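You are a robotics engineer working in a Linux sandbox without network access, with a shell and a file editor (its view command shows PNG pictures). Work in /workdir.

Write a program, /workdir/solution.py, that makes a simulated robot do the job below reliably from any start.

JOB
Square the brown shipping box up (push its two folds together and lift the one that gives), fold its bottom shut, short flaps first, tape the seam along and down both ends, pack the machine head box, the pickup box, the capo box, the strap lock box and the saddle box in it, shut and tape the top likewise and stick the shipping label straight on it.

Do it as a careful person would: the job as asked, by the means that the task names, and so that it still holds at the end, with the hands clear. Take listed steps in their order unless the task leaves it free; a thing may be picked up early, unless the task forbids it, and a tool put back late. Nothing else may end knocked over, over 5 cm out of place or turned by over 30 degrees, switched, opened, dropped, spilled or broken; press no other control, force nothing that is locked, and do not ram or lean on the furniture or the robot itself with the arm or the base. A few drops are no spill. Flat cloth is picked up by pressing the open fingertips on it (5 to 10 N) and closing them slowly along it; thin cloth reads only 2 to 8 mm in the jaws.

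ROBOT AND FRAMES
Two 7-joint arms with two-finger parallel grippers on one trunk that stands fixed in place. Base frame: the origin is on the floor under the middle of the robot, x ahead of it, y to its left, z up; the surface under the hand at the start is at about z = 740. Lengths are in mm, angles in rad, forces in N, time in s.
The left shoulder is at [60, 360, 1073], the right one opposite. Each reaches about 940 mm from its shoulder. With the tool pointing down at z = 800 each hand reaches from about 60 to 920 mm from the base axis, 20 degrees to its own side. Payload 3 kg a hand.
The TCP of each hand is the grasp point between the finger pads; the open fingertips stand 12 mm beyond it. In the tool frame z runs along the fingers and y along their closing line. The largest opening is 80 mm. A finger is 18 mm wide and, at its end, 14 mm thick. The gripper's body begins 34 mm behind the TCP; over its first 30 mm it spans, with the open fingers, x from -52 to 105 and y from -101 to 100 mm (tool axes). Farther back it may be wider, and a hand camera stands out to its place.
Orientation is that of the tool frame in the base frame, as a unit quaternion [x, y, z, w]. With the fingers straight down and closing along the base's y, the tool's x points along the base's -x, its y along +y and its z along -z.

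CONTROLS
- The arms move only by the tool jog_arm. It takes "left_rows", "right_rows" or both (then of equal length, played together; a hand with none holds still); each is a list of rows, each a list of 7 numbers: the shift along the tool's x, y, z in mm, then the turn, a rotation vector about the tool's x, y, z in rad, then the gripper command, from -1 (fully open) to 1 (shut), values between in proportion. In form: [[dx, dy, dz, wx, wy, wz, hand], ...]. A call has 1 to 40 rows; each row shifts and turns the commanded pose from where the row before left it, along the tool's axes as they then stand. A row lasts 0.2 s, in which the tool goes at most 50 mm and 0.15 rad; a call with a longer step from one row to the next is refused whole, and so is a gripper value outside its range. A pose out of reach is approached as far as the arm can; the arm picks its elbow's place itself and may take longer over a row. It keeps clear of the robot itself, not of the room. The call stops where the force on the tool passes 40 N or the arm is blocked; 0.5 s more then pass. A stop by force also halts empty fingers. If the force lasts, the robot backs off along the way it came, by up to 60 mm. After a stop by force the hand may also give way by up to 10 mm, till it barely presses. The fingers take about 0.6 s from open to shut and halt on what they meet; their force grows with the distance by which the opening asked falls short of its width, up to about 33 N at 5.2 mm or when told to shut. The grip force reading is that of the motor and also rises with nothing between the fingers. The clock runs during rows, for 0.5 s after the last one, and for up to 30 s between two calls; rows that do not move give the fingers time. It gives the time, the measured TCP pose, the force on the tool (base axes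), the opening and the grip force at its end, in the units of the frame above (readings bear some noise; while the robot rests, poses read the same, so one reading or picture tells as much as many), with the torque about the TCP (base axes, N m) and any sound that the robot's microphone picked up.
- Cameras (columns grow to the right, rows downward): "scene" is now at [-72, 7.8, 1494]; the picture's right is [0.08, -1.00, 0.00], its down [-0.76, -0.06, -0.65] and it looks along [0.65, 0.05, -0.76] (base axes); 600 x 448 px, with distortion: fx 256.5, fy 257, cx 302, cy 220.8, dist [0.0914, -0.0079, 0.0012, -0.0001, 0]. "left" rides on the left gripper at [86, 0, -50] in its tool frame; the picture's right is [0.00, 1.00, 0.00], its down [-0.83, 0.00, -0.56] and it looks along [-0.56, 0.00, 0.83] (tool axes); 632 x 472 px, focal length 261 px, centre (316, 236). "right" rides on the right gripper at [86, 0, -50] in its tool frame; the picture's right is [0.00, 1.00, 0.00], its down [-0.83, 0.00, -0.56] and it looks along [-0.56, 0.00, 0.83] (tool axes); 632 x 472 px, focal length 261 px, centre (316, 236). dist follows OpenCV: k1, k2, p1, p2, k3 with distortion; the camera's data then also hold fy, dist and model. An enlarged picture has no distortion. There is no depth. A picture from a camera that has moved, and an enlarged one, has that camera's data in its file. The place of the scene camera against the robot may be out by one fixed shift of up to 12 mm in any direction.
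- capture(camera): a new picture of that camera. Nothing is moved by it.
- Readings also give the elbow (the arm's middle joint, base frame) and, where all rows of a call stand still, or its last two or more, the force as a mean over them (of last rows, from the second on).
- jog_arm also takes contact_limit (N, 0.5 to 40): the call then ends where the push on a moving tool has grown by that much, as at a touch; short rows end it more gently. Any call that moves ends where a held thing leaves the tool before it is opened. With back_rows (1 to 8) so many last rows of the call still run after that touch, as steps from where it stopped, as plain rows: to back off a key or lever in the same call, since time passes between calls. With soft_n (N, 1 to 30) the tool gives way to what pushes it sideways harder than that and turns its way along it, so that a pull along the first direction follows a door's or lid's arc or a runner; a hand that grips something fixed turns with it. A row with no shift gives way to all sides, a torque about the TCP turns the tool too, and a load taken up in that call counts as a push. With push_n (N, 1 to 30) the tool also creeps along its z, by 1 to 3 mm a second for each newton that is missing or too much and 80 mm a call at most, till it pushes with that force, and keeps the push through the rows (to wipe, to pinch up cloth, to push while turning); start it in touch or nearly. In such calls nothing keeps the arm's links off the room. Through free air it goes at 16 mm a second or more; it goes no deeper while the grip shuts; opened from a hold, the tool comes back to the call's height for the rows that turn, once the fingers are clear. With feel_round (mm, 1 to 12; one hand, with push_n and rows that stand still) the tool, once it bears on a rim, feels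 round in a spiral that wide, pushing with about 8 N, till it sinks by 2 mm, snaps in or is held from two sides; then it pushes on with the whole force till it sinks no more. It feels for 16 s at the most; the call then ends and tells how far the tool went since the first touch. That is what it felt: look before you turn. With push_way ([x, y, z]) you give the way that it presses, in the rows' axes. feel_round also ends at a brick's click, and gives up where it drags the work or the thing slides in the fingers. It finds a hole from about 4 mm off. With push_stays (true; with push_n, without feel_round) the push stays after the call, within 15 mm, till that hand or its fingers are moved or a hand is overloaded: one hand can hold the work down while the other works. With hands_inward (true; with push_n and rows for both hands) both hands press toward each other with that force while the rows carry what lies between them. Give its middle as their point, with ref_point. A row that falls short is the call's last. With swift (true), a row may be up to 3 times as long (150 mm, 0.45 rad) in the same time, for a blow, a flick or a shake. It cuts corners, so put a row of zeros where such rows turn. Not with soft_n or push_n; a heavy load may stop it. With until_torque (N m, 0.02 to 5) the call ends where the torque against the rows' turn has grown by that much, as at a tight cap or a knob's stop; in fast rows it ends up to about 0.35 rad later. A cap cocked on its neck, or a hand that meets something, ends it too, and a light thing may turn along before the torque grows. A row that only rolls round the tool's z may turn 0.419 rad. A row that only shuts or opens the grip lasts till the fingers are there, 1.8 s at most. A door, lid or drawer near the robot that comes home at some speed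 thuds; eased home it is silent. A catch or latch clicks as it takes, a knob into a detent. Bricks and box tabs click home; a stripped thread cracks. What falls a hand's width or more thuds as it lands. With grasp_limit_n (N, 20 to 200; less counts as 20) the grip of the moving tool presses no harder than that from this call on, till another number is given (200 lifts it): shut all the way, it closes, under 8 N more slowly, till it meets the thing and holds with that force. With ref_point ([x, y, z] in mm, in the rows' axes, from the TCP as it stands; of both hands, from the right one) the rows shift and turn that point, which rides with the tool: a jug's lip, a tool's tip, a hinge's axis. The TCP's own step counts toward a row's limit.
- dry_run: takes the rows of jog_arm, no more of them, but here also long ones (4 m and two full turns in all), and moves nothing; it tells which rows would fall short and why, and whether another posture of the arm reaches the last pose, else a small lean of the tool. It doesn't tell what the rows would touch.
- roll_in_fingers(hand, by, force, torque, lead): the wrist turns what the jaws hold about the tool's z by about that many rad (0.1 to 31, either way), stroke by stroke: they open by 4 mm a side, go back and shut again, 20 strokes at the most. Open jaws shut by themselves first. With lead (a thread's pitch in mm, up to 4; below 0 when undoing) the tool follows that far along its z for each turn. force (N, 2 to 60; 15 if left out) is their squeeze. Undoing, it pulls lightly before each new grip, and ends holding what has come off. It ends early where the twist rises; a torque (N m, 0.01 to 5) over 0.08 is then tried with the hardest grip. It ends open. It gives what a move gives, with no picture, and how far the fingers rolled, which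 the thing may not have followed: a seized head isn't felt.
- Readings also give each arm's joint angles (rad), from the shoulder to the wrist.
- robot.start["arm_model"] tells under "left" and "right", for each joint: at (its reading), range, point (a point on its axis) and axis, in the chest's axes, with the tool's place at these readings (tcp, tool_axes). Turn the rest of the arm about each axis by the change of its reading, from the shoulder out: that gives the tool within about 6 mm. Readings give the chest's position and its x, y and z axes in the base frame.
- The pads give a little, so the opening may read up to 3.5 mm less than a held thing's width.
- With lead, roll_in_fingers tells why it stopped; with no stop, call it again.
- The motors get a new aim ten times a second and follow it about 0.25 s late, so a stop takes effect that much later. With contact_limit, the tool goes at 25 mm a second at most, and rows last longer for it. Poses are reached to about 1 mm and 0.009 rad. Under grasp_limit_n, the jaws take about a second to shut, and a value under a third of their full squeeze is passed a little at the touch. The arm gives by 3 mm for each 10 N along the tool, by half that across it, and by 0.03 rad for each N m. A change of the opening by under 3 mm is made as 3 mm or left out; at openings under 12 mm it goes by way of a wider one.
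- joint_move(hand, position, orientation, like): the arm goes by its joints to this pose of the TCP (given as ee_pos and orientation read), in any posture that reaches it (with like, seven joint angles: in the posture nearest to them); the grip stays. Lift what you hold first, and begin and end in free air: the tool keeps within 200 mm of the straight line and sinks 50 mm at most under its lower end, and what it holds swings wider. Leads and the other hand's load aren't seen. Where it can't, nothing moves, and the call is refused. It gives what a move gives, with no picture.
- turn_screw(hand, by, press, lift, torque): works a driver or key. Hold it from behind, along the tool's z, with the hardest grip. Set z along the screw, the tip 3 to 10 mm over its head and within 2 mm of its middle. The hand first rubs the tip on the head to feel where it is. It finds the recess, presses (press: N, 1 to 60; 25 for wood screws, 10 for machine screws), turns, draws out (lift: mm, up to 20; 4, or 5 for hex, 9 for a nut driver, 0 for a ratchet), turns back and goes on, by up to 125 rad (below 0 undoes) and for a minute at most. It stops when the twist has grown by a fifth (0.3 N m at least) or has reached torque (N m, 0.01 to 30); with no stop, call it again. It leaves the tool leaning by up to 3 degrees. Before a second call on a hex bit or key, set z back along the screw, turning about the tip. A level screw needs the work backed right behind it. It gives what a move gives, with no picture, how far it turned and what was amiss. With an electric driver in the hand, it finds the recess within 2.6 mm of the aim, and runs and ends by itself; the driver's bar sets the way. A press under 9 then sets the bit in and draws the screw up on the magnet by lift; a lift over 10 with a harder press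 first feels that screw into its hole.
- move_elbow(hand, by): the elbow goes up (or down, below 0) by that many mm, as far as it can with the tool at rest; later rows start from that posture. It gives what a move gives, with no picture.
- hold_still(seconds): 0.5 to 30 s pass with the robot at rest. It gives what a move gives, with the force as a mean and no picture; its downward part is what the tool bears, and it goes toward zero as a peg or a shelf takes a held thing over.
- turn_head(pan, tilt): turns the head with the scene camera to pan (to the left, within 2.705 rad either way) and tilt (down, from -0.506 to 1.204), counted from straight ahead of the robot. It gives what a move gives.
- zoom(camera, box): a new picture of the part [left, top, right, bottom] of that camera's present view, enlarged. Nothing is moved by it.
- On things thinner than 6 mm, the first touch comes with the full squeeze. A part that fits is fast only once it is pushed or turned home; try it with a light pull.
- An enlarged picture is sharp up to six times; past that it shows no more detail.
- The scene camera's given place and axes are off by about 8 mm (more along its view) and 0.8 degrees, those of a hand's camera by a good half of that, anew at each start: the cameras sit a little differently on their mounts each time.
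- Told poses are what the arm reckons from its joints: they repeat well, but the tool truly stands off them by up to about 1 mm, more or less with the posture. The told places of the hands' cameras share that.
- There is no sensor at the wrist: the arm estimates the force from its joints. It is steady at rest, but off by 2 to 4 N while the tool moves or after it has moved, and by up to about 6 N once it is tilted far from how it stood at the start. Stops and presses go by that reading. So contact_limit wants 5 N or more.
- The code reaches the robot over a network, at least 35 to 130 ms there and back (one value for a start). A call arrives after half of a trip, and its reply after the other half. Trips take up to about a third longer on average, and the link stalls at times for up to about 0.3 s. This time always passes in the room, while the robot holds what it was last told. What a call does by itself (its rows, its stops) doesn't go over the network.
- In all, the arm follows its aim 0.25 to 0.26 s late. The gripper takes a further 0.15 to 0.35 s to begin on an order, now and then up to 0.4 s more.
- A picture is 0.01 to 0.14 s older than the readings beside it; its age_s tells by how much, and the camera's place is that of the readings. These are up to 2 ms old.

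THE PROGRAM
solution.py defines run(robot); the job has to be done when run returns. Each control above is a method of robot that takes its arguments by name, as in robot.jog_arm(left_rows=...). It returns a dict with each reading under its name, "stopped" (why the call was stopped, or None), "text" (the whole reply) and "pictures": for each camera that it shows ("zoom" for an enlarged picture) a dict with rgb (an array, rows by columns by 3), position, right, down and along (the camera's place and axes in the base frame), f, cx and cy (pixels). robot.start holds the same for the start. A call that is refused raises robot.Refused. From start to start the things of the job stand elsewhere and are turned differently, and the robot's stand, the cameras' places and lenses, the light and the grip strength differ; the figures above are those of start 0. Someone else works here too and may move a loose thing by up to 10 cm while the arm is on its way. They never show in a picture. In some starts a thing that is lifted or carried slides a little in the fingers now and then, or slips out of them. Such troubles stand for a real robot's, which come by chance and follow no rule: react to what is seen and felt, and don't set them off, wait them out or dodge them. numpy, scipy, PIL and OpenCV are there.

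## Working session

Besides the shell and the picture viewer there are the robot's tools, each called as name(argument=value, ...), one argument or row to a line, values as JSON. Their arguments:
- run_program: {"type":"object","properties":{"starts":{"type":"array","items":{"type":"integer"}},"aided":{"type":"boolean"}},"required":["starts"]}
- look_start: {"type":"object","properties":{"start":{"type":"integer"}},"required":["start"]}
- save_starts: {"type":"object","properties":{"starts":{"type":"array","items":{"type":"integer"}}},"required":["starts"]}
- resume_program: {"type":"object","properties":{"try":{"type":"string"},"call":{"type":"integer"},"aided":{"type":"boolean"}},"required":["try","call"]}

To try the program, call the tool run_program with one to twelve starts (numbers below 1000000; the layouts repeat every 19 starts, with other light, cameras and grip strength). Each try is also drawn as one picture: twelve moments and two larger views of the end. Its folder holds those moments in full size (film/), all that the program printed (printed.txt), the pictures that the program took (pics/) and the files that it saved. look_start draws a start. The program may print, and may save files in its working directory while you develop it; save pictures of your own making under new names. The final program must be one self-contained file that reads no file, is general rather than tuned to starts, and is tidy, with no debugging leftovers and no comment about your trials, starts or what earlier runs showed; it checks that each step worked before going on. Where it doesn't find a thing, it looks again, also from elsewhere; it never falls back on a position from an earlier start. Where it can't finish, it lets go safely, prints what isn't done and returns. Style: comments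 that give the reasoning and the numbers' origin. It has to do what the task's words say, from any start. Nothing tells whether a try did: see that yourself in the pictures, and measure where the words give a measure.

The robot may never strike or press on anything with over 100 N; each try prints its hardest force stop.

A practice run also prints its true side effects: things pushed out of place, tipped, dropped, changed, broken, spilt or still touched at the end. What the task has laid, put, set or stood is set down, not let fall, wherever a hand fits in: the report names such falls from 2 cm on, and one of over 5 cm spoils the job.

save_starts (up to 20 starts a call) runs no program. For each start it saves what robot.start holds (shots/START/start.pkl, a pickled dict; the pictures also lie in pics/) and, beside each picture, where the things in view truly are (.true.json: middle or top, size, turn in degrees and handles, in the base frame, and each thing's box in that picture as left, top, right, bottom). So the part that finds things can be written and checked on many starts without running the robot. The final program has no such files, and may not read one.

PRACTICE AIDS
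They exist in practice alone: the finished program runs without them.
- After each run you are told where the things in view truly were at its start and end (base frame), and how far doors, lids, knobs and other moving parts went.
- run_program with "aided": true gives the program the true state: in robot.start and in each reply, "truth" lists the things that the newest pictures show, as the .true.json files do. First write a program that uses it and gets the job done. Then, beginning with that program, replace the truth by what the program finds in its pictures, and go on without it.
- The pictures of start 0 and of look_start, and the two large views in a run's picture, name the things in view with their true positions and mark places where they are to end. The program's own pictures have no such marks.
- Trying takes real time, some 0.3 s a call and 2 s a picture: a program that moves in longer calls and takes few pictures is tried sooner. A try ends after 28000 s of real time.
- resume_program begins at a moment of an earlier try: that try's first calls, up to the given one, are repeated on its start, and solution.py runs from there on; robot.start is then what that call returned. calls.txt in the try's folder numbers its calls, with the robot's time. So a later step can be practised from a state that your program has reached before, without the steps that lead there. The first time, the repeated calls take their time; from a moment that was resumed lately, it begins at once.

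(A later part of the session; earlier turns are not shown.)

```bash
cd /workdir && cat src/c_rig.py src/d_things.py
```

```text
# ---------------------------------------------------------------- driving the robot

ROW_STEP, ROW_TURN = 45.0, 0.14   # a little under the limits of a row
GENTLY = 3.5                      # the step at which a hand lands; at 12 the arm's swing alone strikes with 40 N
PARKED = {"left": np.array([0.1, -1.1, 0.0, 2.65, 0.0, 1.55, 0.1]),
          "right": np.array([-0.5, -1.1, 0.0, 2.65, 0.0, 1.55, -0.5])}


class Rig:
    """Moves the hands along poses in the base frame and keeps the latest readings."""

    def __init__(self, robot):
        self.robot, self.reply = robot, robot.start
        self.room = Room()
        self.planner = Planner(robot.start, self.room)
        # Rows count from the commanded pose, which under load is not the measured one.
        self.aim = {hand: self.pose(hand) for hand in HANDS}
        self.jaws = {hand: self.opening(hand) for hand in HANDS}
        self.heard = ""   # the sounds since a step last began to listen

    def pose(self, hand):
        return (np.array(self.reply[hand + "_ee_pos"], float),
                Rotation.from_quat(self.reply[hand + "_orientation"]).as_matrix())

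    def force(self, hand):
        return np.array(self.reply[hand + "_contact_force"], float)

    def opening(self, hand):
        return float(self.reply[hand + "_grip_width"])

    def joints(self):
        return {hand: np.array(self.reply[hand + "_joint angles"], float) for hand in HANDS}

    def play(self, rows, **options):
        """Plays rows {hand: rows}, 40 to a call; returns why it stopped, or None."""
        for i in range(0, len(next(iter(rows.values()))), 40):
            self.reply = self.robot.jog_arm(**{hand + "_rows": r[i:i + 40] for hand, r in rows.items()}, **options)
            self.heard += self.reply.get("heard", "")
            if self.reply["stopped"]:
                break
        return self.reply["stopped"]

    def move(self, paths, step=ROW_STEP, turn=ROW_TURN, last=None, jaws=None, may_stop=False, **options):
        """Takes the hands through waypoints {hand: poses}, opened to jaws {hand: mm}.

        step and turn are the most for one row, which lasts 0.2 s; last is the step on the last leg.
        """
        self.jaws.update(jaws or {})
        dense, _ = densify({hand: [self.aim[hand]] + p for hand, p in paths.items()}, step, turn, last)
        rows = {}
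        for hand, poses in dense.items():
            self.planner.guard(hand, self.joints()[hand], poses)
            grip = float(np.clip(1 - self.jaws[hand] / 40, -1, 1))
            rows[hand] = [[*map(float, a[1].T @ (b[0] - a[0])), *map(float, turn_between(a[1], b[1])), grip]
                          for a, b in zip([self.aim[hand]] + poses, poses)]
        stopped = self.play(rows, **options)
        for hand, poses in dense.items():
            off = np.linalg.norm(poses[-1][0] - self.pose(hand)[0])
            askew = np.linalg.norm(turn_between(poses[-1][1], self.pose(hand)[1]))
            if not stopped and (off > 20 or askew > 0.15):   # more than the arm gives under 40 N
                stopped = f"the {hand} hand fell short by {off:.0f} mm and {askew:.2f} rad"
        for hand, poses in dense.items():
            self.aim[hand] = self.pose(hand) if stopped else poses[-1]
            self.planner.arms[hand].opening = self.opening(hand)
        if stopped and not may_stop:
            raise Failed(stopped)
        return stopped

    def grip(self, jaws, **options):
        """Sets the openings {hand: mm} with the tools at rest, and waits for the fingers."""
        self.move({hand: [self.aim[hand]] * 3 for hand in jaws}, jaws=jaws, may_stop=True, **options)

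    def take(self, widths, squeeze=200):
        """Shuts the hands on things {hand: width}; tells whether each holds something that wide."""
        self.grip({hand: 0 for hand in widths}, grasp_limit_n=squeeze)
        return all(self.holds(hand, width) for hand, width in widths.items())

    def holds(self, hand, width):
        # The pads give by up to 3.5 mm; empty jaws read nothing.
        return max(width - 5, 0.6) < self.opening(hand) < width + 4

    def press(self, hand, way, force, most):
        """Edges a hand along a way until it pushes with that force; returns how far it went.

        The force is estimated from the joints and is only steady at rest, with an offset that depends
        on the last move. So it is read between steps, against its value after the first of them.
        """
        start, gone, idle = self.aim[hand], 1.5, None
        while gone <= most:
            self.move({hand: [shifted(start, gone * way)] * 2})
            idle = self.force(hand) if idle is None else idle
            missing = force - (idle - self.force(hand)) @ way
            if missing < 0.1 * force:
                return gone
            gone += float(np.clip(0.35 * missing, 1.5, 3.0))   # the arm gives by 0.3 mm or more for each N
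        raise Failed(f"the {hand} hand met nothing to press on")

    def back_off(self, hand, holding):
        """Gets a hand clear of whatever it is at: an empty one opens and draws back, then it rises."""
        for stroke in range(6):
            centres, radii, link = self.planner.arms[hand].balls(self.joints()[hand][None])
            if self.room.gaps(centres[:, link > 4], radii[link > 4]).min() > ARM_GAP:
                break
            first = stroke == 0 and not holding
            with suppress(Failed):
                if first:
                    self.grip({hand: min(80, self.opening(hand) + 20)})
                way = -self.aim[hand][1][:, 2] if first else Z
                self.move({hand: [shifted(self.aim[hand], 45 * way)]}, step=15, may_stop=True)

    def leg(self, hand, q, pose=None, splits=2):
        """One joint move to the posture q; a move that the robot refuses is tried in halves."""
        p, R = pose or self.planner.arms[hand].pose(q)
        try:
            self.reply = self.robot.joint_move(hand=hand, position=p.tolist(), like=q.tolist(),
                                               orientation=Rotation.from_matrix(R).as_quat().tolist())
        except self.robot.Refused:
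            return (splits > 0 and self.leg(hand, (self.joints()[hand] + q) / 2, None, splits - 1)
                    and self.leg(hand, q, pose, splits - 1))
        self.aim[hand] = self.pose(hand) if self.reply["stopped"] else (p, R)
        if self.reply["stopped"]:
            raise Failed(self.reply["stopped"])
        return True

    def swing(self, hand, goal, pose=None):
        """Goes by the joints, through free air, into the posture goal, which reaches pose; tells whether it could."""
        for attempt in range(5):
            way = self.planner.way(hand, self.joints(), goal, direct=attempt == 0)
            if way is None:
                break
            chain = [self.joints()[hand]]
            for q in way:   # short legs, so that the robot's own way is the one that was checked
                chain += list(np.linspace(chain[-1], q, 2 + int(np.abs(q - chain[-1])[:6].max() / 1.0))[1:])
            if all(self.leg(hand, q, pose if q is chain[-1] else None) for q in chain[1:]):
                # The robot leans towards a posture of its own by some 0.1 rad, more than the longest plans allow.
                # Asked for as much on the other side, it lands on the goal.
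                off = goal - self.joints()[hand]
                if pose and 0.03 < np.abs(off).max() < 0.4:
                    self.leg(hand, goal + off, pose, splits=0)
                return True
        return False

    def swing_each(self, goals):
        """Takes the arms to their goals {hand: (posture, pose)}, in that order unless one is in the other's way.

        Returns those that found no way.
        """
        waiting = list(goals)
        while hand := next((hand for hand in waiting if self.swing(hand, *goals[hand])), None):
            waiting.remove(hand)
        return waiting

    def parking(self, hands):
        """The goals that fold idle arms back over their own bases, out of the other's way and the head camera's."""
        return {hand: (PARKED[hand], None) for hand in hands if np.abs(self.joints()[hand] - PARKED[hand]).max() > 0.25}

    def park(self, hands=HANDS):
        if self.swing_each(self.parking(hands)):
            raise Failed("there is no free way for the arms")

    def select(self, plans, jaws, touch=(), stay=(), ample=0.3):
        """Of the plans {key: phases}, the first that has room to spare, else the roomiest: (reserve, key, postures).

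        jaws are the openings that the plans begin with. Hands in stay keep their posture; an arm that
        has no part in a plan is taken as parked.
        """
        best = (-9, None, None)
        for key, phases in plans.items():
            now = {hand: q if hand in stay or hand in chain(phases) else PARKED[hand]
                   for hand, q in self.joints().items()}
            for hand in HANDS:
                self.planner.arms[hand].opening = jaws.get(hand, self.opening(hand))
            start = {**{hand: poses[:1] for hand, poses in phases[0].items()},
                     **{hand: [self.aim[hand]] for hand in stay if hand in chain(phases)}}
            spare, postures = self.planner.choose([start, dict(phases[0]), *phases[1:]], now, touch, stay)
            if spare > best[0]:
                best = (spare, key, postures)
            if spare > ample:
                break
        for hand in HANDS:
            self.planner.arms[hand].opening = self.opening(hand)
        return best

    def unfit(self, phases):
        """The arms that cannot play a plan from the postures they are in; the left one, till it begins afresh."""
        afresh = next((k for k, phase in enumerate(phases) if k and isinstance(phase, Afresh)), None)
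        paths = {hand: [self.aim[hand]] + [pose for phase in part for pose in phase.get(hand, [])]
                 for hand, part in zip(HANDS, (phases[:afresh], phases))}
        return [hand for hand, poses in paths.items() if poses[1:] and self.planner.arms[hand].follow(
            self.joints()[hand][None], densify({hand: poses}, 30, 0.12)[0][hand])[1] < -0.8]

    def set_elbow(self, hand, phases):
        """Raises or lowers an elbow, with the tool at rest, if the arm then has more to spare in a plan."""
        arm, now = self.planner.arms[hand], self.joints()[hand][None]
        poses = densify({hand: [self.aim[hand]] * 2 + chain(phases)[hand]}, 30, 0.12)[0][hand]
        tracks, reserve = arm.follow(now + np.outer([0, -0.2, 0.2, -0.4, 0.4], arm.elbow_way(now, poses[0])), poses)
        if reserve[0] < min(0.5, reserve.max() - 0.2):
            turns, shifts = arm.frames(tracks[[0, reserve.argmax()], 0])
            was, goal = (turns[:, 2] @ arm.points[3] + shifts[:, 2])[:, 2]
            self.reply = self.robot.move_elbow(hand=hand, by=float(goal - was))

    def ready(self, plans, jaws, touch=(), stay=()):
        """Brings the hands to the start of the best plan, in postures that serve for all of it; returns its key."""
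        for arm in self.planner.arms.values():
            arm.shunned = np.zeros((0, 7))
        for attempt in range(5):
            _, key, postures = self.select(plans, jaws, touch, stay)
            if postures is None or attempt == 4:
                raise Failed("no posture of the arms serves for the move")
            first, now = plans[key][0], self.joints()
            hands = [hand for hand in HANDS if hand in first and hand not in stay]
            if (self.planner.mutual(postures["left"][None], now["right"][None])
                    < self.planner.mutual(now["left"][None], postures["right"][None])):
                hands.reverse()   # the arm whose goal is not in the other's way goes first
            goals = {**self.parking(hand for hand in HANDS if hand not in (*stay, *chain(plans[key]))),
                     **{hand: (postures[hand], first[hand][0]) for hand in hands}}
            amiss = self.swing_each(goals) or [hand for hand in self.unfit(plans[key]) if hand not in stay]
            if not amiss:
                break
            for hand in amiss:
                self.planner.arms[hand].shunned = np.vstack([self.planner.arms[hand].shunned, postures[hand]])
        change = {hand: width for hand, width in jaws.items()
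                  if hand in hands and abs(width - self.jaws[hand]) > 1}
        if change:
            self.grip(change)
        return key


# ---------------------------------------------------------------- the things and their measures

# The carton, measured in close pictures. Its creases lie on the inner faces. Its frame stands on the
# bench under its middle, x along the seam. The short flaps' creases are one board lower than the long ones'.
BOARD, FLAP, WALL = 3.6, 86.0, 101.0
HALF_LONG, HALF_SHORT = 115.0, 86.0
BOTTOM_RIM = FLAP + WALL   # height of the long flaps' creases while it stands bottom up, on its top flaps
TOP_RIM = BOARD + WALL     # and once it stands on its shut bottom
# Fold angles of the two short and the two long flaps at one end: upright, taped down, and sprung back.
OPEN, SHUT, AJAR = (0, 0, 0, 0), (90, 90, 90, 90), (87, 87, 42, 42)
FLAT = 2.4                 # the angle between its walls as it lies at first
CARTON, TAPE_GUN, SHIPPING_LABEL, FEEDER, LEAFLET, BENCH = "carton", "tape gun", "label", "feeder", "leaflet", "bench"

# The blue mat on the bench, about its middle. A wall runs along its left edge and one along its back,
# a wooden rim along its front, and loose guitar parts lie to its right.
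MAT_HALF = np.array([384.0, 495.0])
MAT = [Solid((0, 0, -0.1), (*MAT_HALF, 0.1), "mat"),
       Solid((-MAT_HALF[0] - 100, 0, -1), (100, 700, 0.5), "brown", vague=True),
       Solid((0, MAT_HALF[1] + 18, 150), (MAT_HALF[0], 10, 150), "white", vague=True),
       Solid((MAT_HALF[0] + 50, 0, 500), (50, 900, 500)), Solid((0, -MAT_HALF[1] - 245, 25), (MAT_HALF[0], 200, 25))]


class SmallBox(namedtuple("SmallBox", "length width height colour")):
    """One of the boxes to be packed. Its frame lies under its middle, x along its length."""

    def solids(self):
        colour = self.colour + " white grey"   # it has a white label, which is grey in shadow
        return [Solid((0, 0, self.height / 2), np.divide(self[:3], 2), colour)]

    def tipped(self, angle):
        """At 90 it lies on a long side; the sizes in between let a fit find its way from one to the other."""
        change = (self.width - self.height) * angle / 90
        return self._replace(width=self.width - change, height=self.height + change)


# In the order of the task.
GOODS = {"machine head box": SmallBox(110, 50, 38, "green"), "pickup box": SmallBox(96, 48, 36, "blue"),
         "capo box": SmallBox(90, 40, 28, "red"), "strap lock box": SmallBox(70, 42, 30, "yellow"),
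         "saddle box": SmallBox(80, 44, 25, "purple")}

# The tape gun lies on its side. Its frame: the middle of the roller, x from the handle to the nose, z up.
ROLLER, GUN_HALF = 12.0, 29.0
BLADE = np.array([-10.5, 25.5, 0.0])
GUN = [Solid((-105.5, 59.5, 0), (54, 54, 24), "orange brown", round=True),
       Solid((-105.5, 59.5, 0), (38, 38, 24.5), "red", round=True),
       Solid((-229.5, 33, 0), (64.3, 9.7, 14.5), "red"),
       Solid((0, 0, 0), (ROLLER, ROLLER, 25), "black", round=True, vague=True),
       Solid((-85, 30, -22), (85, 35, 7))]

# The label lies on its feeder. Its frame: its middle, x from the end that juts out to the other one.
# It bends at every quarter of its length; the first bend is at the feeder's edge.
LABEL_HALF, STRIP, FEEDER_HEIGHT = np.array([57.0, 46.0]), 28.5, 75.0
LABEL = [Solid((0, 0, 0), (*LABEL_HALF, 0.2), "white"),
         Solid((30, 0, -FEEDER_HEIGHT / 2 - 1), (53.5, 59, FEEDER_HEIGHT / 2 - 1), "black")]

# The leaflet is an A3 board that leans back on a prop. Its frame: the middle of its foot, y to the back.
# It is white before a white wall: only its lowest part stands out, against the mat before it and beside it.
LEANING = rot(X, -27)
LEAFLET_BOARD = [Solid(LEANING @ [0, 2, 35], (210, 2, 35), "white", LEANING),
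                 Solid(LEANING @ [0, 2, 183.5], (210, 2, 113.5), "white", LEANING, vague=True),
                 Solid(LEANING @ [0, 22, 190], (218, 28, 115), None, LEANING),
                 Solid((0, -14, 0), (210, 8, 0.1), "mat", vague=True),
                 *[Solid((x, 40, 0), (10, 40, 0.1), "mat", vague=True) for x in (-235, 235)]]


def carton_solids(shear=90.0, upper=OPEN, lower=OPEN):
    """The carton's twelve boards about its middle, z along its walls; shear is the angle between those."""
    across = rot(Z, shear) @ X
    solids = []
    for along, half, to_wall, high, kind in ((across, HALF_SHORT, HALF_LONG * X, WALL / 2 - BOARD, 0),
                                             (X, HALF_LONG, HALF_SHORT * across, WALL / 2, 1)):
        for k, side in enumerate((-1, 1), 2 * kind):
            out = np.cross(Z, along) * side * (1 if kind else -1)
            middle = side * to_wall
            solids.append(Solid(middle + BOARD / 2 * out, (half, BOARD / 2, high), "brown", frame(Z, along)))
            for end, angle in ((1, upper[k]), (-1, lower[k])):
                way = end * cos(angle) * Z - sin(angle) * out
                face = cos(angle) * out + end * sin(angle) * Z
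                solids.append(Solid(middle + end * high * Z + FLAP / 2 * way + BOARD / 2 * face,
                                    (half - BOARD, BOARD / 2, FLAP / 2), "brown", frame(way, along)))
    return solids


def moved(solids, pose):
    return [Solid(place(pose, s.pose[0]), s.half, s.colour, pose[1] @ s.pose[1], s.round, s.vague) for s in solids]


def lying_carton(shear):
    """The carton on a long wall. The frame is under the left fold's middle, x towards the right fold."""
    middle = np.array([HALF_LONG + HALF_SHORT * cos(shear), 0, BOARD + HALF_SHORT * sin(shear)])
    solids = moved(carton_solids(shear), (middle, rot(X, 90)))
    for solid in solids[3:9]:   # the two lower walls, with their flaps, lie in the upper ones' black shadow
        solid.vague = shear < 12
    return solids


def standing_carton(rim, shear=90.0, upper=OPEN):
    """The carton on one end: on its open top flaps, or on its shut bottom."""
    return moved(carton_solids(shear, upper, OPEN if rim == BOTTOM_RIM else SHUT), spot((rim - WALL / 2) * Z))


# What is sought on the bench, the large things first, and by how much each may be turned. The flat
# carton lies with its folds to the left and the right; a small box is the same when turned half round.
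THINGS = {CARTON: (lying_carton(FLAT), 45), LEAFLET: (LEAFLET_BOARD, 22), TAPE_GUN: (GUN, 180),
          SHIPPING_LABEL: (LABEL, 180), **{name: (box.solids(), 90) for name, box in GOODS.items()}}
```

```bash
cd /workdir && cat src/f_moves.py src/h_run.py
```

```text
# ---------------------------------------------------------------- the hands' paths
# Each function gives a plan in the frame of the thing that is worked on. Its first phase is where
# the hands wait in free air while the thing is looked at once more.

TIP_EDGE = np.array([-FINGER_HALF_WIDTH, 0, TIP])   # the fingertips' edge on the side away from the camera
END, SIDE = HALF_LONG + BOARD, HALF_SHORT + BOARD    # the outer faces of the carton's walls


def both(pairs):
    return {"left": [pair[0] for pair in pairs], "right": [pair[1] for pair in pairs]}


def squaring(offset):
    """Pushes the flat carton's folds together and lifts the right one; offset is along the folds.

    The left fingers lean outwards so that their fold cannot climb, the right ones inwards so that
    theirs does. The pushes are overlaps: the arms give, and 15 mm in all make the 17 N that open it.
    """
    def pair(shear, left_push, right_push, up=0.0, shift=0.0):
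        lean = np.interp(shear, [40, 90], [10, 40])
        # As the left wall rises it meets the corners of the left hand's block, and the carton shifts.
        gap = max(0, BOARD * sin(shear - 6) - 0.5,
                  *((x * sin(shear) - z * cos(shear) + BOARD) / sin(shear) for x, z in ((36.8, 61), (32.9, 98))))
        shift = max(shift, gap)
        fold = (np.array([shift + 2 * HALF_LONG - right_push, offset, BOARD + up]) + 2 * HALF_SHORT * slope(shear)
                + BOARD * max(sin(lean), cos(shear - 90 - lean)) * slope(lean))
        return (tool_at((shift - gap + left_push, offset, 3.4 + up), frame(-slope(96), -X), TIP_EDGE),
                tool_at(fold, frame(-slope(90 + lean), slope(lean)), TIP_EDGE - 7 * Z))

    start = [(2, -2), (2, 0), (2, 2), (2, 4), (3, 4), (4, 4), (5, 4), (6, 4), (6, 6), (6, 8), (6, 9), (6, 9)]
    rise = [(a, np.interp(a, [6, 20, 45], [9, 3, 1.5])) for a in [*range(8, 20, 2), *range(20, 102, 3)]]
    # While the right finger bears down on it, the carton cannot slide back: it does so as it gets flat.
    back = [pair(a, 0, np.interp(a, [35, 45, 101], [-8, -1, -2]), shift=np.interp(a, [36, 65], [0, 42]))
            for a in range(96, 34, -4)]
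    return [both([pair(2, -6, -6, 110)]), both([pair(2, -6, -6, 45)]), both([pair(2, -6, -6)]),
            both([pair(a, push, push) for a, push in start + rise]),
            both(back + [(shifted(back[-1][0], 120 * Z), shifted(back[-1][1], 60 * Z + 20 * X))])]


def standing_up(shear, nearer, pitch, yaw, side):
    """Takes the lying carton by its upper long flap and stands it on its top flaps, where it lay or a little nearer.

    The hand is pitched where its body, 100 to either side, would otherwise meet the bench.
    """
    high = BOARD + 2 * HALF_SHORT * sin(shear)
    start = np.array([HALF_LONG + 2 * HALF_SHORT * cos(shear), -WALL / 2, high])
    end = np.array([HALF_LONG + 2 * HALF_SHORT * cos(shear), HALF_SHORT * sin(shear) - nearer, BOTTOM_RIM + 0.5])
    # 20 mm deep on the flap, and towards the carton's centre of mass.
    grip = (np.array([-58 * cos(shear), 20 - FLAP, BOARD / 2]), rot(Z, yaw) @ frame(Y, side * X))

    def held(crease, angle):
        return compose((crease, rot(X, -angle)), grip)

    turned = []
    for angle in steps(pitch, 90, 12):
        share = (angle - pitch) / (90 - pitch)
        crease = start + (end - start) * share
        crease[2] = BOTTOM_RIM * sin(angle) + high * cos(angle) + 10   # the lowest edge just clears the bench
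        turned.append(held(crease, angle))
    grasp, stood = held(start - 0.6 * pitch * Z, pitch), held(end, 90)
    before = shifted(grasp, -55 * rot(Z, yaw) @ Y)
    return [{"right": poses} for poses in ([before], [grasp], turned, [stood], [shifted(stood, 55 * Z)])]


def overbending(rim, shear, beyond, goal, sides):
    """Holds the standing carton by both short flaps, racks it past square and sets it down square.

    The creases spring back by about half of what they were bent, so only that makes them rest square.
    """
    def pair(pose, angle, up):
        along = rot(Z, angle) @ X
        return [compose(pose, (end * (HALF_LONG * X + BOARD / 2 * np.cross(along, Z))
                               + (rim - BOARD + FLAP - 22 + up) * Z, frame(-Z, end * side * along)))
                for end, side in zip((-1, 1), sides)]

    racked = [pair(ORIGIN, angle, 6) for angle in steps(shear, beyond, 20)]
    racked += [pair(between(ORIGIN, goal, share), beyond + (90 - beyond) * share, 6) for share in steps(0, 1, 0.25)]
    return [both([pair(ORIGIN, shear, 90)]), both([pair(ORIGIN, shear, 0)]), both(racked),
            both([pair(goal, 90, 0)]), both([pair(goal, 90, 70)])]


def on_flap(crease, out, angle, along, off=BOARD):
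    """A point of a flap folded in by angle: along from its crease, and off its inner face."""
    return crease + along * (cos(angle) * Z - sin(angle) * out) + off * (cos(angle) * out + sin(angle) * Z)


def end_grip(rim, angle, side, back=0.0):
    """The right hand on the end of the near long flap, its fingers along the crease."""
    crease = np.array([HALF_LONG - 13, -HALF_SHORT, rim])
    way = on_flap(0, -Y, angle, 1, 0)
    R = frame(-cos(15) * X - sin(15) * way, side * way)
    return on_flap(crease, -Y, angle, 55, BOARD / 2) - back * R[:, 2], R


def folding_short(rim, side):
    """Folds both short flaps, then the near long one over them.

    The carton is too light to stand against a crease, so one hand always holds it: the left grips its
    flap while the right folds the other, whose body then stands before the long flaps' ends as a stop.
    The left flap is first bent in, as far as the other can pass the hand: between the long flaps it keeps
    the walls from racking under the push.
    """
    left_crease, right_crease = (np.array([end * HALF_LONG, 0, rim - BOARD]) for end in (-1, 1))
    # At this lean the left hand fits between the upright long flaps and leaves the near one room to fold.
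    leaning = frame(-sin(24) * Y - cos(24) * Z, -Y)

    def left(x, height):
        return tool_at((x, 4, rim + height), leaning, TIP_EDGE)

    def hook(angle):   # with the inner face of one open finger
        x, _, z = on_flap(left_crease, -X, angle, 72)
        return left(x + 40, z - rim)

    def push(angle, off=BOARD):
        # The fingertips only have friction when about square to the flap. They push high up on it, but at
        # most 32 in from the crease, or the hand's body meets the long flaps.
        R = frame(-slope(np.clip(angle, 6, 20)), side * Z)
        point = on_flap(right_crease, X, angle, min(80, 32 / max(sin(angle), 0.1)), off)
        return tool_at(point, R, [-side * FINGER_HALF_WIDTH, 0, TIP])

    held = left(-HALF_LONG - BOARD / 2, 52)
    return [{"left": [shifted(held, 98 * Z)], "right": [push(0, 60)]},
            {"left": [held], "right": [push(0, 12)]},
            {"left": [compose((left_crease, rot(Y, angle)), shifted(held, -left_crease)) for angle in steps(0, 33, 6)]},
            {"right": [push(angle) for angle in steps(0, 92, 6)]},
            {"left": [hook(angle) for angle in steps(8, 48, 8)] + [left(-2, 20), left(0, -3)]},
            {"right": [shifted(push(92), 12 * Z), shifted(push(92), 30 * Z + 75 * X), end_grip(rim, 0, side, 55)]},
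            {"right": [end_grip(rim, 0, side)]},
            {"right": [end_grip(rim, angle, side) for angle in steps(0, 58, 8)]},
            {"left": [left(0, 140)]}]


def holder(rim, x, y, height, outward=-X, lean=30):
    """The left hand's open fingers on the shut flaps; it leans outward, away from the other hand."""
    R = frame(-sin(lean) * outward - cos(lean) * Z, outward)
    return tool_at((x, y, rim + BOARD + height), R, TIP_EDGE * [-1, 1, 1])


def folding_long(rim, side):
    """Hooks the far long flap while the right hand holds the near one, then presses both flat.

    The pads bear little twist, so this is done close to the holding hand. Left alone, the flaps
    spring back about half way.
    """
    def at(y, height):
        return holder(rim, 56, y, height, lean=15)

    def hook(angle, off=BOARD, up=0.0):
        _, y, z = on_flap(np.array([0, HALF_SHORT, -BOARD]), Y, angle, 75, off)
        return at(y - 40, z + up)

    return [Afresh(left=[hook(0, 16, 50)]), {"left": [hook(0, 16)]},
            {"left": [hook(angle) for angle in steps(0, 46, 8)] + [at(0, 26)]},
            {"right": [end_grip(rim, 58, side, 55)]},
            {"left": [at(0, 8), at(0, -6)]}, {"left": [at(0, 90)]}]


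def holding(rim):
    """Holds both long flaps down near the end where the taping finishes; the camera hangs beyond them.

    The arm gives by 0.4 mm for each N, so the hand bears down with about 22 N.
    """
    return [{"left": [holder(rim, -66, 0, height) for height in heights]} for heights in ([90], [10, -9])]


def holding_aside(rim, x, lean):
    """Once the tape has caught both flaps, the left hand holds the carton from the far side of the gun's way."""
    return [Afresh(left=[holder(rim, x, 100, 60, Y, lean)]), {"left": [holder(rim, x, 66, h, Y, lean) for h in (10, -9)]}]


# The hand on the gun's handle, 4 mm clear of the roll. The pads alone cannot bear the gun's nose; at
# this pitch the handle's end comes to lie under the hand's block.
GUN_GRIP = (np.array([-184.0, 33.0, -4.0]), rot(Y, -26) @ frame(-Z, X))
SAGGED_GRIP = compose(inverse((np.array([1.5, 0, 5.0]), rot(Y, -2.0))), GUN_GRIP)   # as measured once it is lifted
GUN_BALLS = ((0, 0, 0, 30), (-105.5, 59, 0, 62), (-46, 25, 0, 38), (-236, 33, 0, 20), (-281, 33, 0, 20))
HANDLE_WIDTH = 22.0
PRISING = 3.6   # degrees that the handle has turned for each mm by which it prises the jaws open: the pads bear over 15 mm


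NEAR_RAKE, FAR_RAKE, CUT_RAKE = 28, -76, -39
# The leaflet shows the tape half of the way down the end walls. It is pressed on at these depths; the roller
# sinks by a few mm more as the jaws give.
TAPE_STOPS = (10, 29, 47)
# The tape sticks from about 4 N on. These overlaps make 7 N on a wall, or as much as the jaws bear, and 10 N on the top.
NEAR_GIVE, TOP_GIVE, FAR_GIVE = 11.0, 4.0, 8.0


def taping(rim, grip):
    """Runs the gun up the carton's right end, along the seam and down its left end, and cuts the tape.

    The roller goes round the edges with a few mm to spare, as it would jam on the boards' steps.
    rake is the nose's lead over the handle.
    """
    high = rim + BOARD

    def gun(point, rake):
        return compose((np.array(point), rot(Y, rake) @ np.column_stack([-Z, X, -Y])), grip)

    def edge(end, angle, out, rake):
        return gun([end * END, 0, high] + (ROLLER + out) * slope(angle), rake)

    def wall(end, down, out, rake):
        return gun([end * (END + ROLLER + out), 0, high - down], rake)

    def seam(x, out, rake):
        return gun([x, 0, high + ROLLER + out], rake)

    top, middle, low = TAPE_STOPS
    phases = [[wall(1, low, 40, NEAR_RAKE)],
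              [wall(1, low, 6, NEAR_RAKE), wall(1, low, -NEAR_GIVE, NEAR_RAKE)],
              *([wall(1, down, -NEAR_GIVE, NEAR_RAKE)] for down in (middle, top)),
              [edge(1, 20, -3, 23), edge(1, 45, 2, 16), edge(1, 70, 4, 10), edge(1, 90, 4, 5), seam(END - 14, 4, -4)],
              [seam(END - 60, -TOP_GIVE, -4)],
              [seam(0, -TOP_GIVE, -20), seam(15 - END, -TOP_GIVE, -35), seam(4 - END, -TOP_GIVE, -40)],
              [edge(-1, 110, 0, -46), edge(-1, 135, 2, 0.8 * FAR_RAKE), edge(-1, 160, 2, 0.9 * FAR_RAKE),
               wall(-1, 5, 0, FAR_RAKE), wall(-1, top, -FAR_GIVE, FAR_RAKE)],
              *([wall(-1, down, -FAR_GIVE, FAR_RAKE)] for down in (middle, low)),
              [wall(-1, low, -7, -50), wall(-1, low, -4, CUT_RAKE)],
              [wall(-1, low, 50, CUT_RAKE)]]
    return [{"right": poses} for poses in phases]


def fetching_gun(grip):
    return [{"right": [shifted(grip, up * Z)]} for up in (130, 40, 0, 140)]


def dragging_gun(goal, along, pitch, side):
    """Drags the gun over the mat to goal, by whatever part of its handle the hand can get at."""
    grip = (np.array([along, 33.0, -2.0]), rot(Y, pitch) @ frame(-Z, side * X))
    there = compose(goal, grip)
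    return [{"right": [pose]} for pose in (shifted(grip, 130 * Z), shifted(grip, 40 * Z), grip, there, shifted(there, 130 * Z))]


def flipping(yaw):
    """Clamps the carton's long walls between the open fingertips and turns it end over end.

    The fingertips only have friction within 8 degrees of square to the wall. So they first close pitched,
    at a yaw to the carton at which both arms reach, and it slides into line between them. They then clamp
    as near the open end as the hands' cameras allow, so that the wrists clear the bench when it is over.
    """
    low, high = 109.0, BOTTOM_RIM + BOARD
    askew = (SIDE + 56 * abs(sin(yaw))) / cos(yaw) - SIDE   # the open fingertips reach 56 to either side

    def pair(angle, gap, up, pitch=7):
        roll, pitch = rot(Y, angle), pitch * cos(angle) * abs(cos(angle))
        centre = (END * sin(angle) + max(low * cos(angle), (low - high) * cos(angle)) + up) * Z
        return [compose(spot((0, 0, 0), yaw),
                        tool_at(centre + out * (SIDE + gap + FINGER_HALF_WIDTH * abs(sin(pitch))),
                                roll @ frame(-cos(pitch) * out - sin(pitch) * Z, -Z), TIP * Z)) for out in (Y, -Y)]

    return [both([pair(0, askew + 22, 70, 25)]), both([pair(0, askew + 10, 20, 25)]),
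            both([pair(0, -1.5, 20, 25), pair(0, 5, 20, 25)]), both([pair(0, 5, 0)]), both([pair(0, -5, 0)]),
            both([pair(angle, -5, 14) for angle in steps(0, 180, 8)]), both([pair(180, -5, -1)]),
            both([pair(180, 10, -1), pair(180, 22, 50)])]


def goods_grip(box, side, pitch=0.0):
    """The hand across a small box's width, towards the end that will face the carton's wall.

    In the carton the hand has to keep 28 off the seam. So it takes a large box 45 from that end, and a small
    one 16 off its middle, which then lies on the pile whichever way round the hand is. The TCP is level with
    the box's top: only so shallow a grip keeps the wrist above the carton's flaps.
    """
    length, _, height, _ = box
    return (np.array([-side * (length / 2 - 45 if length > 90 else 16), 0, height - abs(pitch) / 8]),
            rot(Y, pitch) @ frame(-Z, side * X))


def goods_jaws(box):
    return min(80, box.width + 30)


def picking(hand, grip, yaw=0.0):
    """Comes down on a small box, or sets it down. At a yaw, the box only swings partly into line."""
    p, R = grip[0], rot(Z, yaw) @ grip[1]
    return [{hand: [(p + by, R)]} for by in (70 * Z - 40 * R[:, 2], 30 * Z, 0 * Z, 60 * Z)]


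def stowing(box, hand, end, floor, side, lean):
    """Lowers a small box into the carton: onto the pile in the middle, or towards one end (end = +-1).

    The hand only fits in with its body along the seam, and then has 11 mm of play that way, and more as
    it leans. So it leans to set a box down off the middle, leans the other way to get the shut fingers
    behind it, and shoves it to the end by opening them.
    """
    _, width, height, _ = box

    def at(lean, z, x=None):
        x = np.sign(lean) * (11 if end else -6) + 0.75 * lean if x is None else x
        return np.array([x, -28 * side, z]), frame(-slope(90 + lean), side * Y)

    down = floor + height * cos(lean) + width / 2 * abs(sin(lean))
    above = TOP_RIM + FLAP + height + 20
    phases = [[at(lean, z)] for z in (above, down + 12, down)]
    if end:
        over, low, back = floor + height + TIP + 12, floor + height + 3, lean - end * 22
        phases += [[at(lean, over), at(0, over), at(back, over)],
                   [at(back, low + 2), at(0, low, -end * 11)], [at(0, low, end * 5)]]
    return [{hand: poses} for poses in phases + [[at(0 if end else lean, above)]]]


def fingertips(point, pitch, way=X, side=1):
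    """The hand pointing along way, pitched down, with its fingers one over the other."""
    return tool_at(point, frame(cos(pitch) * way - sin(pitch) * Z, side * np.cross(Z, way)), TIP * Z)


def peeling(side):
    """Lifts the label's free end on the lower finger, pinches it and peels it up and forward off the feeder.

    At 60 degrees the hand's body clears the bench. The jaws shut so high up that the end, which they
    turn into line with the fingers, stays off the feeder.
    """
    def at(x, z):   # from the feeder's edge
        return fingertips((STRIP - LABEL_HALF[0] + x, 0, z), 60, side=side)

    phases = [at(-54, 70)], [at(-54, 0), at(-14, 0)], [at(-1, 13)], [at(-2, 23)], [at(5, 36), at(38, 90), at(38, 150)]
    return [{"right": poses} for poses in phases]


# As on the leaflet, the label lies lengthwise on the near flap; here it keeps 13 from the edge.
LABEL_PLACE = np.array([0, -30, TOP_RIM + BOARD])


def laying(side, lean):
    """Sets the hanging label's far edge on the carton and lowers it strip by strip, drawing back to the right.

    The glue holds on to the lower finger, so the left hand pins the far strip while the right one leaves.
    """
    def held(angles, pitch, up=0.0):
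        bend = LABEL_PLACE - LABEL_HALF[0] * X + (0.4 + up) * Z + sum(STRIP * slope(a) for a in angles)
        return fingertips(bend + 13 * slope(pitch), pitch, -X, side)

    def pin(height, back=0.0):
        return holder(TOP_RIM, -46 - back, LABEL_PLACE[1], height, lean=lean)

    hanging = (56, 59, 60)
    laid = [held(hanging, 50), held((52, 42, 30), 55), held((45, 25, 0), 60), held((30, 0, 0), 62), held((14, 0, 0), 65)]
    return [{"left": [pin(70, 110)], "right": [held(hanging, 50, 70)]}, {"right": [held(hanging, 50, 8)]}, {"right": laid},
            {"left": [pin(40, 25), pin(10), pin(-5)]},
            {"right": [shifted(laid[-1], by) for by in (8 * X - 3 * Z, 35 * X + 3 * Z, 60 * X + 70 * Z)]},
            {"left": [pin(70)]}]


def dabbing(side):
    """Brings the open fingertips above each strip of the label, and then just short of it."""
    def at(strip, up):
        return tool_at(LABEL_PLACE + strip * STRIP * X + up * Z, frame(-Z, side * X), TIP * Z)

    dabs = [at(strip, up) for strip in (-1.5, -0.5, 0.5, 1.5) for up in (12, 4)]
    return [{"right": [pose]} for pose in (at(-1.5, 70), *dabs, at(1.5, 70))]


def run(robot):
    job = Job(robot)
    steps = job.steps()
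    while steps and job.do(*steps[0]):
        del steps[0]
    if steps:
        print("Not done:", ", ".join(what for what, *_ in steps) + ".")
```

```bash
cd /workdir && sed -n 1,330p src/g_job.py
```

```text
# ---------------------------------------------------------------- the job

# Both arms reach the carton's ends and the gun's whole run only near this place, and with the seam
# about at the heading that best_heading gives. The clamp that turns it over needs a flatter one.
BEST_PLACE = np.array([515.0, 45.0, TABLE])
FLIP_HEADINGS = (-34, -38, -30, -26, -22)
SQUARING_OFFSETS, SQUARING_JAWS = (0, -25, 25), {"left": 40, "right": 10}
AMPLE = 0.15          # a reserve of the arms that leaves room for the carton to be a few mm off
WORK_RADIUS = 250.0   # how far from the carton's middle the hands come down as low as a small box
OPENED = 15.0         # the angle between the walls at which a finger fits under the upper flap
HOLDS = ((0, 40), (-40, 40), (40, 40), (0, 30), (0, 55))   # where, and at what lean, the carton is held aside
PIN_LEANS = (50, 45, 55, 40)   # of the hand that pins the label


def best_heading(point):
    return -46 - 0.11 * (point[0] - BEST_PLACE[0])


def folding(rim, side):
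    return folding_short(rim, side) + folding_long(rim, side)


def pickings(box, hands):
    """The ways to take a small box up, the plainest first."""
    return {(hand, side, pitch, yaw): picking(hand, goods_grip(box, side, pitch), yaw)
            for yaw in (0, 20, -20, 33, -33) for pitch in (0, 15, -15, 30, -30, 45, -45)
            for hand in hands for side in (1, -1)}


def goods_after(name):
    """For Room.supposing: without the small boxes whose turn is yet to come."""
    return dict.fromkeys(list(GOODS)[list(GOODS).index(name) + 1:])


def taping_held(rim, grip, hold):
    """The gun's run together with the left hand's two holds."""
    (before, *run), (over, down) = taping(rim, grip), holding(rim)
    return [{**over, **before}, down, *run[:5], over, *holding_aside(rim, *hold), *run[5:]]


# A thing in a hand: the tool's pose in the thing's frame, where the thing lay, and which way round the hand is on it.
Held = namedtuple("Held", "name hand grip home side")


class Job:
    """The steps of the job. Each looks again just before it touches, and checks what it has done."""

    def __init__(self, robot):
        self.rig = Rig(robot)
        self.sight = Sight(self.rig)
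        self.room, self.things = self.rig.room, self.rig.room.things
        self.shear = FLAT
        self.work = {}     # where the carton is yet to be shut, for each height of its rim
        self.spare = 0.0   # what the arms have to spare there
        self.gun_place = None   # where the gun is within reach and out of the way
        self.goods = dict(GOODS)   # the small boxes' sizes as they lie
        self.held = None   # the thing in a hand
        self.dropped = {}  # where those things belong that have slipped out of one

    def where(self, name):
        return self.things[name][0]

    def expect(self, name, pose=None, solids=None):
        """Notes what a step should have made of a thing; the next look starts from that."""
        self.things[name] = (pose or self.where(name), solids or self.things[name][1])

    def carry(self, hand, grip=None, balls=()):
        """Tells the planner what a hand holds: balls in the frame in which the tool's pose is grip."""
        self.rig.planner.arms[hand].load = [(*local(grip, ball[:3]), ball[3]) for ball in balls]

    def hold(self, name, hand, grip, balls, side=1):
        self.held = Held(name, hand, grip, self.dropped.pop(name, self.things.pop(name)[0]), side)
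        self.carry(hand, grip, balls)

    def release(self, pose=None):
        """Notes that the hand no longer holds its thing, and where that lies unless it is packed."""
        self.carry(self.held.hand)
        if pose:
            name = self.held.name
            self.things[name] = (pose, self.goods[name].solids() if name in GOODS else THINGS[name][0])
        self.held = None

    def approach(self, name, plan, keys, jaws):
        """Brings the hands before a thing for the best of the plans plan(*key), and looks at it from there.

        If the thing has been moved meanwhile, this starts over. Returns the key and the phases.
        """
        for _ in range(4):
            before = self.where(name)
            key = self.rig.ready({key: within(before, plan(*key)) for key in keys}, jaws, [name])
            if not self.sight.look(name):
                self.sight.seek(name)
            elif np.all(np.less(apart(before, self.where(name)), (15, 6))):
                phases = within(self.where(name), plan(*key))
                if not self.rig.unfit(phases):
                    return key, phases
        raise Failed(f"the {name} does not stay in its place")

    # ---- room to work in

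    def reserve(self, name, plans, jaws):
        """What the arms would have to spare in the best of some plans on a thing."""
        plans = {k: within(self.where(name), plan) for k, plan in enumerate(plans)}
        return self.rig.select(plans, jaws, [name], ample=AMPLE)[0]

    def reserve_at(self, pose, rim, to_beat=-1):
        """The least that the arms would have to spare in shutting the carton there, and in turning it over."""
        def reserves():
            self.expect(CARTON, solids=standing_carton(rim, upper=AJAR))
            yield self.reserve(TAPE_GUN, [fetching_gun(GUN_GRIP)], {"right": 50})
            if rim == BOTTOM_RIM:
                yield self.reserve(CARTON, [flipping(goal - heading(pose[1][:, 0])) for goal in FLIP_HEADINGS],
                                   {"left": 80, "right": 80})
            self.expect(CARTON, solids=standing_carton(rim))
            yield self.reserve(CARTON, [folding(rim, side) for side in (-1, 1)], {"left": 50, "right": 0})
            self.expect(CARTON, solids=standing_carton(rim, upper=SHUT))
            del self.things[TAPE_GUN]
            self.carry("right", GUN_GRIP, GUN_BALLS)
            yield self.reserve(CARTON, [taping_held(rim, SAGGED_GRIP, hold) for hold in HOLDS],
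                               {"left": 80, "right": HANDLE_WIDTH})

        least = 9
        with self.room.supposing({CARTON: (pose, standing_carton(rim))}):
            for reserve in reserves():
                least = min(least, reserve)
                if least <= to_beat:
                    break
        self.carry("right")
        return least

    def work_place(self, rim):
        """A free place for the carton at which the arms can shut it, and what they have to spare there."""
        ranked = []
        for point in grid(BEST_PLACE, 120, 24):
            for turn in (0, -4, 4):
                pose = spot(point, best_heading(point) + turn)
                space = self.room.space(pose, (END, SIDE), [CARTON])
                # The corners sweep 25 when it is turned, and a hand wants 80. One corner may jut over the bench's edge.
                if space > 25 and self.room.inside(point) > 120:
                    ranked.append((np.linalg.norm(point - BEST_PLACE) + 4 * abs(turn) + max(0, 80 - space) / 2, pose))
        best = (None, -1)
        for tried, (_, pose) in enumerate(sorted(ranked, key=lambda r: r[0])[:24]):
            best = max(best, (pose, self.reserve_at(pose, rim, best[1] + 0.05)), key=lambda b: b[1] - 0.06 * (b is not best))
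            if best[1] > AMPLE - 0.03 * tried:   # the longer the search, the less will do
                break
        return best

    def squaring_reserve(self):
        return 9 if self.shear > OPENED else self.reserve(CARTON, [squaring(offset) for offset in SQUARING_OFFSETS], SQUARING_JAWS)

    def gun_places(self):
        """Where the gun lies, then free places close by, those farthest from the work first.

        Within 38 mm and 18 degrees it still counts as being in its place.
        """
        home, middle, places = self.where(TAPE_GUN), spot((-141.5, 50.5, 0)), []
        for way in range(0, 360, 45):
            for turn in (0, -18, 18):
                pose = compose(home, compose(middle, compose(spot(38 * rot(Z, way) @ X, turn), inverse(middle))))
                gaps = [self.room.gaps(place(pose, s.pose[0] + s.edges(20)[0]), 0, [BENCH, TAPE_GUN]).min() for s in GUN]
                if min(gaps) > 8 and self.room.inside(place(pose, GUN[2].pose[0])) > 0:
                    places.append((np.linalg.norm(place(pose, GUN[0].pose[0]) - BEST_PLACE) - abs(turn), pose))
        return [home] + [pose for _, pose in sorted(places, key=lambda p: -p[0])]

    def make_room(self):
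        """Chooses where the carton is to be shut, and clears the gun and the small boxes out of the way.

        What lies behind that place can only be reached as long as the carton is flat.
        """
        options = []
        for pose in self.gun_places():
            with self.room.supposing({TAPE_GUN: (pose, GUN), **dict.fromkeys(GOODS)}):
                least = min(self.squaring_reserve(), self.reserve(TAPE_GUN, [fetching_gun(GUN_GRIP)], {"right": 50}))
                if least > 0 or least > -1 and not options:
                    work, reserves = zip(*(self.work_place(rim) for rim in (BOTTOM_RIM, TOP_RIM)))
                    options.append((min(least, *reserves), pose, work))
                    if max(option[0] for option in options) > 0.1 - 0.1 * len(options) or len(options) == 6:
                        break
        self.spare, self.gun_place, work = max(options, key=lambda option: option[0], default=(-1, None, None))
        if self.spare <= -1:
            raise Failed("there is no free place at which the arms can shut the carton")
        self.work = dict(zip((BOTTOM_RIM, TOP_RIM), work))
        if self.gun_place is not self.where(TAPE_GUN):
            self.drag_gun(self.gun_place)
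        self.clear_goods()

    def clear_goods(self):
        for name in GOODS:
            if name in self.things and self.in_the_way(name):
                self.pick(name, ["left"] if self.picking_reserve(name, ["left"]) > 0 else HANDS)
                self.set_down()

    def picking_reserve(self, name, hands=HANDS):
        box = self.goods[name]
        return self.reserve(name, pickings(box, hands).values(), dict.fromkeys(HANDS, goods_jaws(box)))

    def in_the_way(self, name):
        """Whether a small box would hinder the work on the carton, or be harder to take from beside that."""
        gap = min(self.things[name][1][0].gaps(local(self.where(name), work[0] + 10 * Z)) for work in self.work.values())
        packed = dict.fromkeys(list(GOODS)[:list(GOODS).index(name)])
        with self.room.supposing({CARTON: (self.work[TOP_RIM], standing_carton(TOP_RIM)), **packed}):
            later = self.picking_reserve(name)
        if gap < np.hypot(END, SIDE) + 30 or later < AMPLE and later < self.picking_reserve(name) - 0.2:
            return True
        with self.room.supposing(goods_after(name)):
            enough = min(self.spare - 0.1, AMPLE)
            return self.squaring_reserve() < enough or (gap < WORK_RADIUS and BOTTOM_RIM in self.work
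                                                        and self.reserve_at(self.work[BOTTOM_RIM], BOTTOM_RIM) < enough)

    # ---- the carton

    def open_carton(self):
        rig = self.rig
        _, (over, near, down, push, away) = self.approach(
            CARTON, squaring, [(offset,) for offset in SQUARING_OFFSETS], SQUARING_JAWS)
        rig.move(chain([over, near]))
        rig.move(down, contact_limit=12)
        rig.move(push)
        rig.move(away)
        self.shear, = self.sight.find(CARTON, lying_carton, [(30,), (45,), (15,), (FLAT,)])
        if self.shear <= OPENED:
            raise Failed(f"the carton's walls only opened by {self.shear:.0f} degrees")

    def stand_bottom_up(self):
        rig = self.rig
        keys = [(nearer, pitch, yaw, side) for nearer in (0, 70) for pitch in (20, 30)
                for yaw, side in ((0, 1), (0, -1), (20, 1), (-20, -1))]
        (nearer, *_), (before, grasp, turned, stood, away) = self.approach(
            CARTON, lambda *key: standing_up(self.shear, *key), keys, {"right": 60})
        rig.move(chain([before, grasp]), step=25)
        if not rig.take({"right": BOARD}):
            raise Failed("the flap is not in the fingers")
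        rig.move(turned, step=20, turn=0.08)
        rig.move(stood, step=5)
        rig.grip({"right": 30})
        rig.move(away)
        self.expect(CARTON, compose(self.where(CARTON), spot((HALF_LONG + HALF_SHORT * cos(self.shear), -nearer, 0))))
        self.see_shear(BOTTOM_RIM, self.shear)

    def see_shear(self, rim, guess):
        self.expect(CARTON, solids=standing_carton(rim, guess))
        self.shear, = self.sight.find(CARTON, lambda shear: standing_carton(rim, shear), [(guess,), (guess - 15,), (guess + 15,)])

    def set_square(self, rim, beyond):
        rig, work = self.rig, self.work[rim]
        _, (over, down, racked, stood, away) = self.approach(
            CARTON, lambda *sides: overbending(rim, self.shear, beyond, compose(inverse(self.where(CARTON)), work), sides),
            [(1, 1), (1, -1), (-1, 1), (-1, -1)], {"left": 50, "right": 50})
        rig.move(chain([over, down]), step=25)
        if not rig.take({"left": BOARD, "right": BOARD}):
            raise Failed("the short flaps are not in the fingers")
        rig.move(racked, step=20, turn=0.1)
        rig.move(stood)
        rig.grip({"left": 40, "right": 40})
        rig.move(away)
        self.expect(CARTON, work)
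        self.see_shear(rim, 90)
        if abs(self.shear - 90) > 5:
            raise Failed(f"the carton's walls rest at {self.shear:.0f} degrees")

    def fold_flaps(self, rim):
        """Folds the upper end's flaps, the short ones first."""
        rig = self.rig
        _, (over, down, bend, push, hook, across, inward, roll, lift, *rest) = self.approach(
            CARTON, lambda side: folding(rim, side), [(-1,), (1,)], {"left": 50, "right": 0})
        rig.move(chain([over, down]), step=25)
        if not rig.take({"left": BOARD}):
            raise Failed("the short flap is not in the fingers")
        rig.move(bend, step=8, turn=0.06)
        rig.move(push, step=8)
        rig.grip({"left": 80})
        rig.move(hook, step=10)
        rig.move(across, step=25, jaws={"right": 40})
        rig.move(inward, step=15)
        if not rig.take({"right": BOARD}):
            raise Failed("the long flap is not in the fingers")
        rig.move(roll, step=10, turn=0.06)
        rig.move(lift, step=25)
        self.expect(CARTON, solids=standing_carton(rim, upper=(85, 85, 0, 0)))
        rig.ready({0: rest}, {}, [CARTON], stay=["right"])
        _, down, hook, leave, flat, away = rest
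        rig.move(down, step=20)
        rig.move(hook, step=8)
        rig.grip({"right": 12})
        rig.move(leave, step=15)
        rig.move(flat, step=10, last=GENTLY)
        rig.move(away, step=20)
        if self.see_long_flaps(rim, AJAR) < 20:
            raise Failed("a long flap has not stayed bent")

    def see_long_flaps(self, rim, expected):
        """The lesser angle of the upper long flaps."""
        self.expect(CARTON, solids=standing_carton(rim, upper=expected))
        guesses = [expected[2:], *((angle, angle) for angle in (60, 25, 0))]
        return min(self.sight.find(CARTON, lambda *angles: standing_carton(rim, upper=(*expected[:2], *angles)), guesses))

    def turn_over(self):
        rig = self.rig
        now = heading(self.where(CARTON)[1][:, 0])
        (yaw,), (over, near, align, level, clamp, turned, down, away) = self.approach(
            CARTON, flipping, [(goal - now,) for goal in FLIP_HEADINGS], {"left": 80, "right": 80})
        rig.move(chain([over, near]), step=20)
        rig.move(align, step=4)
        rig.move(level, step=10)
        rig.move(clamp, step=4)
        rig.move(turned, step=20, turn=0.1)
        rig.move(down, step=5)
        rig.move(away, step=10)
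        self.expect(CARTON, compose(self.where(CARTON), spot((0, 0, 0), yaw)), standing_carton(TOP_RIM))
        self.shear = 90.0
        self.sight.find(CARTON)
        del self.work[BOTTOM_RIM]

    # ---- the tape

    def drag_gun(self, goal):
        rig = self.rig
        keys = [(along, pitch, side) for along in (-190, -235, -275) for pitch in (0, -20, 20) for side in (1, -1)]
        _, (over, near, down, drag, lift) = self.approach(
            TAPE_GUN, lambda *key: dragging_gun(compose(inverse(self.where(TAPE_GUN)), goal), *key), keys, {"right": 50})
        rig.move(chain([over, near]))
        rig.move(down, contact_limit=12)
        if not rig.take({"right": HANDLE_WIDTH}):
            raise Failed("the tape gun is not in the fingers")
        rig.move(drag, step=6, turn=0.04)
        rig.grip({"right": 50})
        rig.move(lift)
        self.expect(TAPE_GUN, goal)
```

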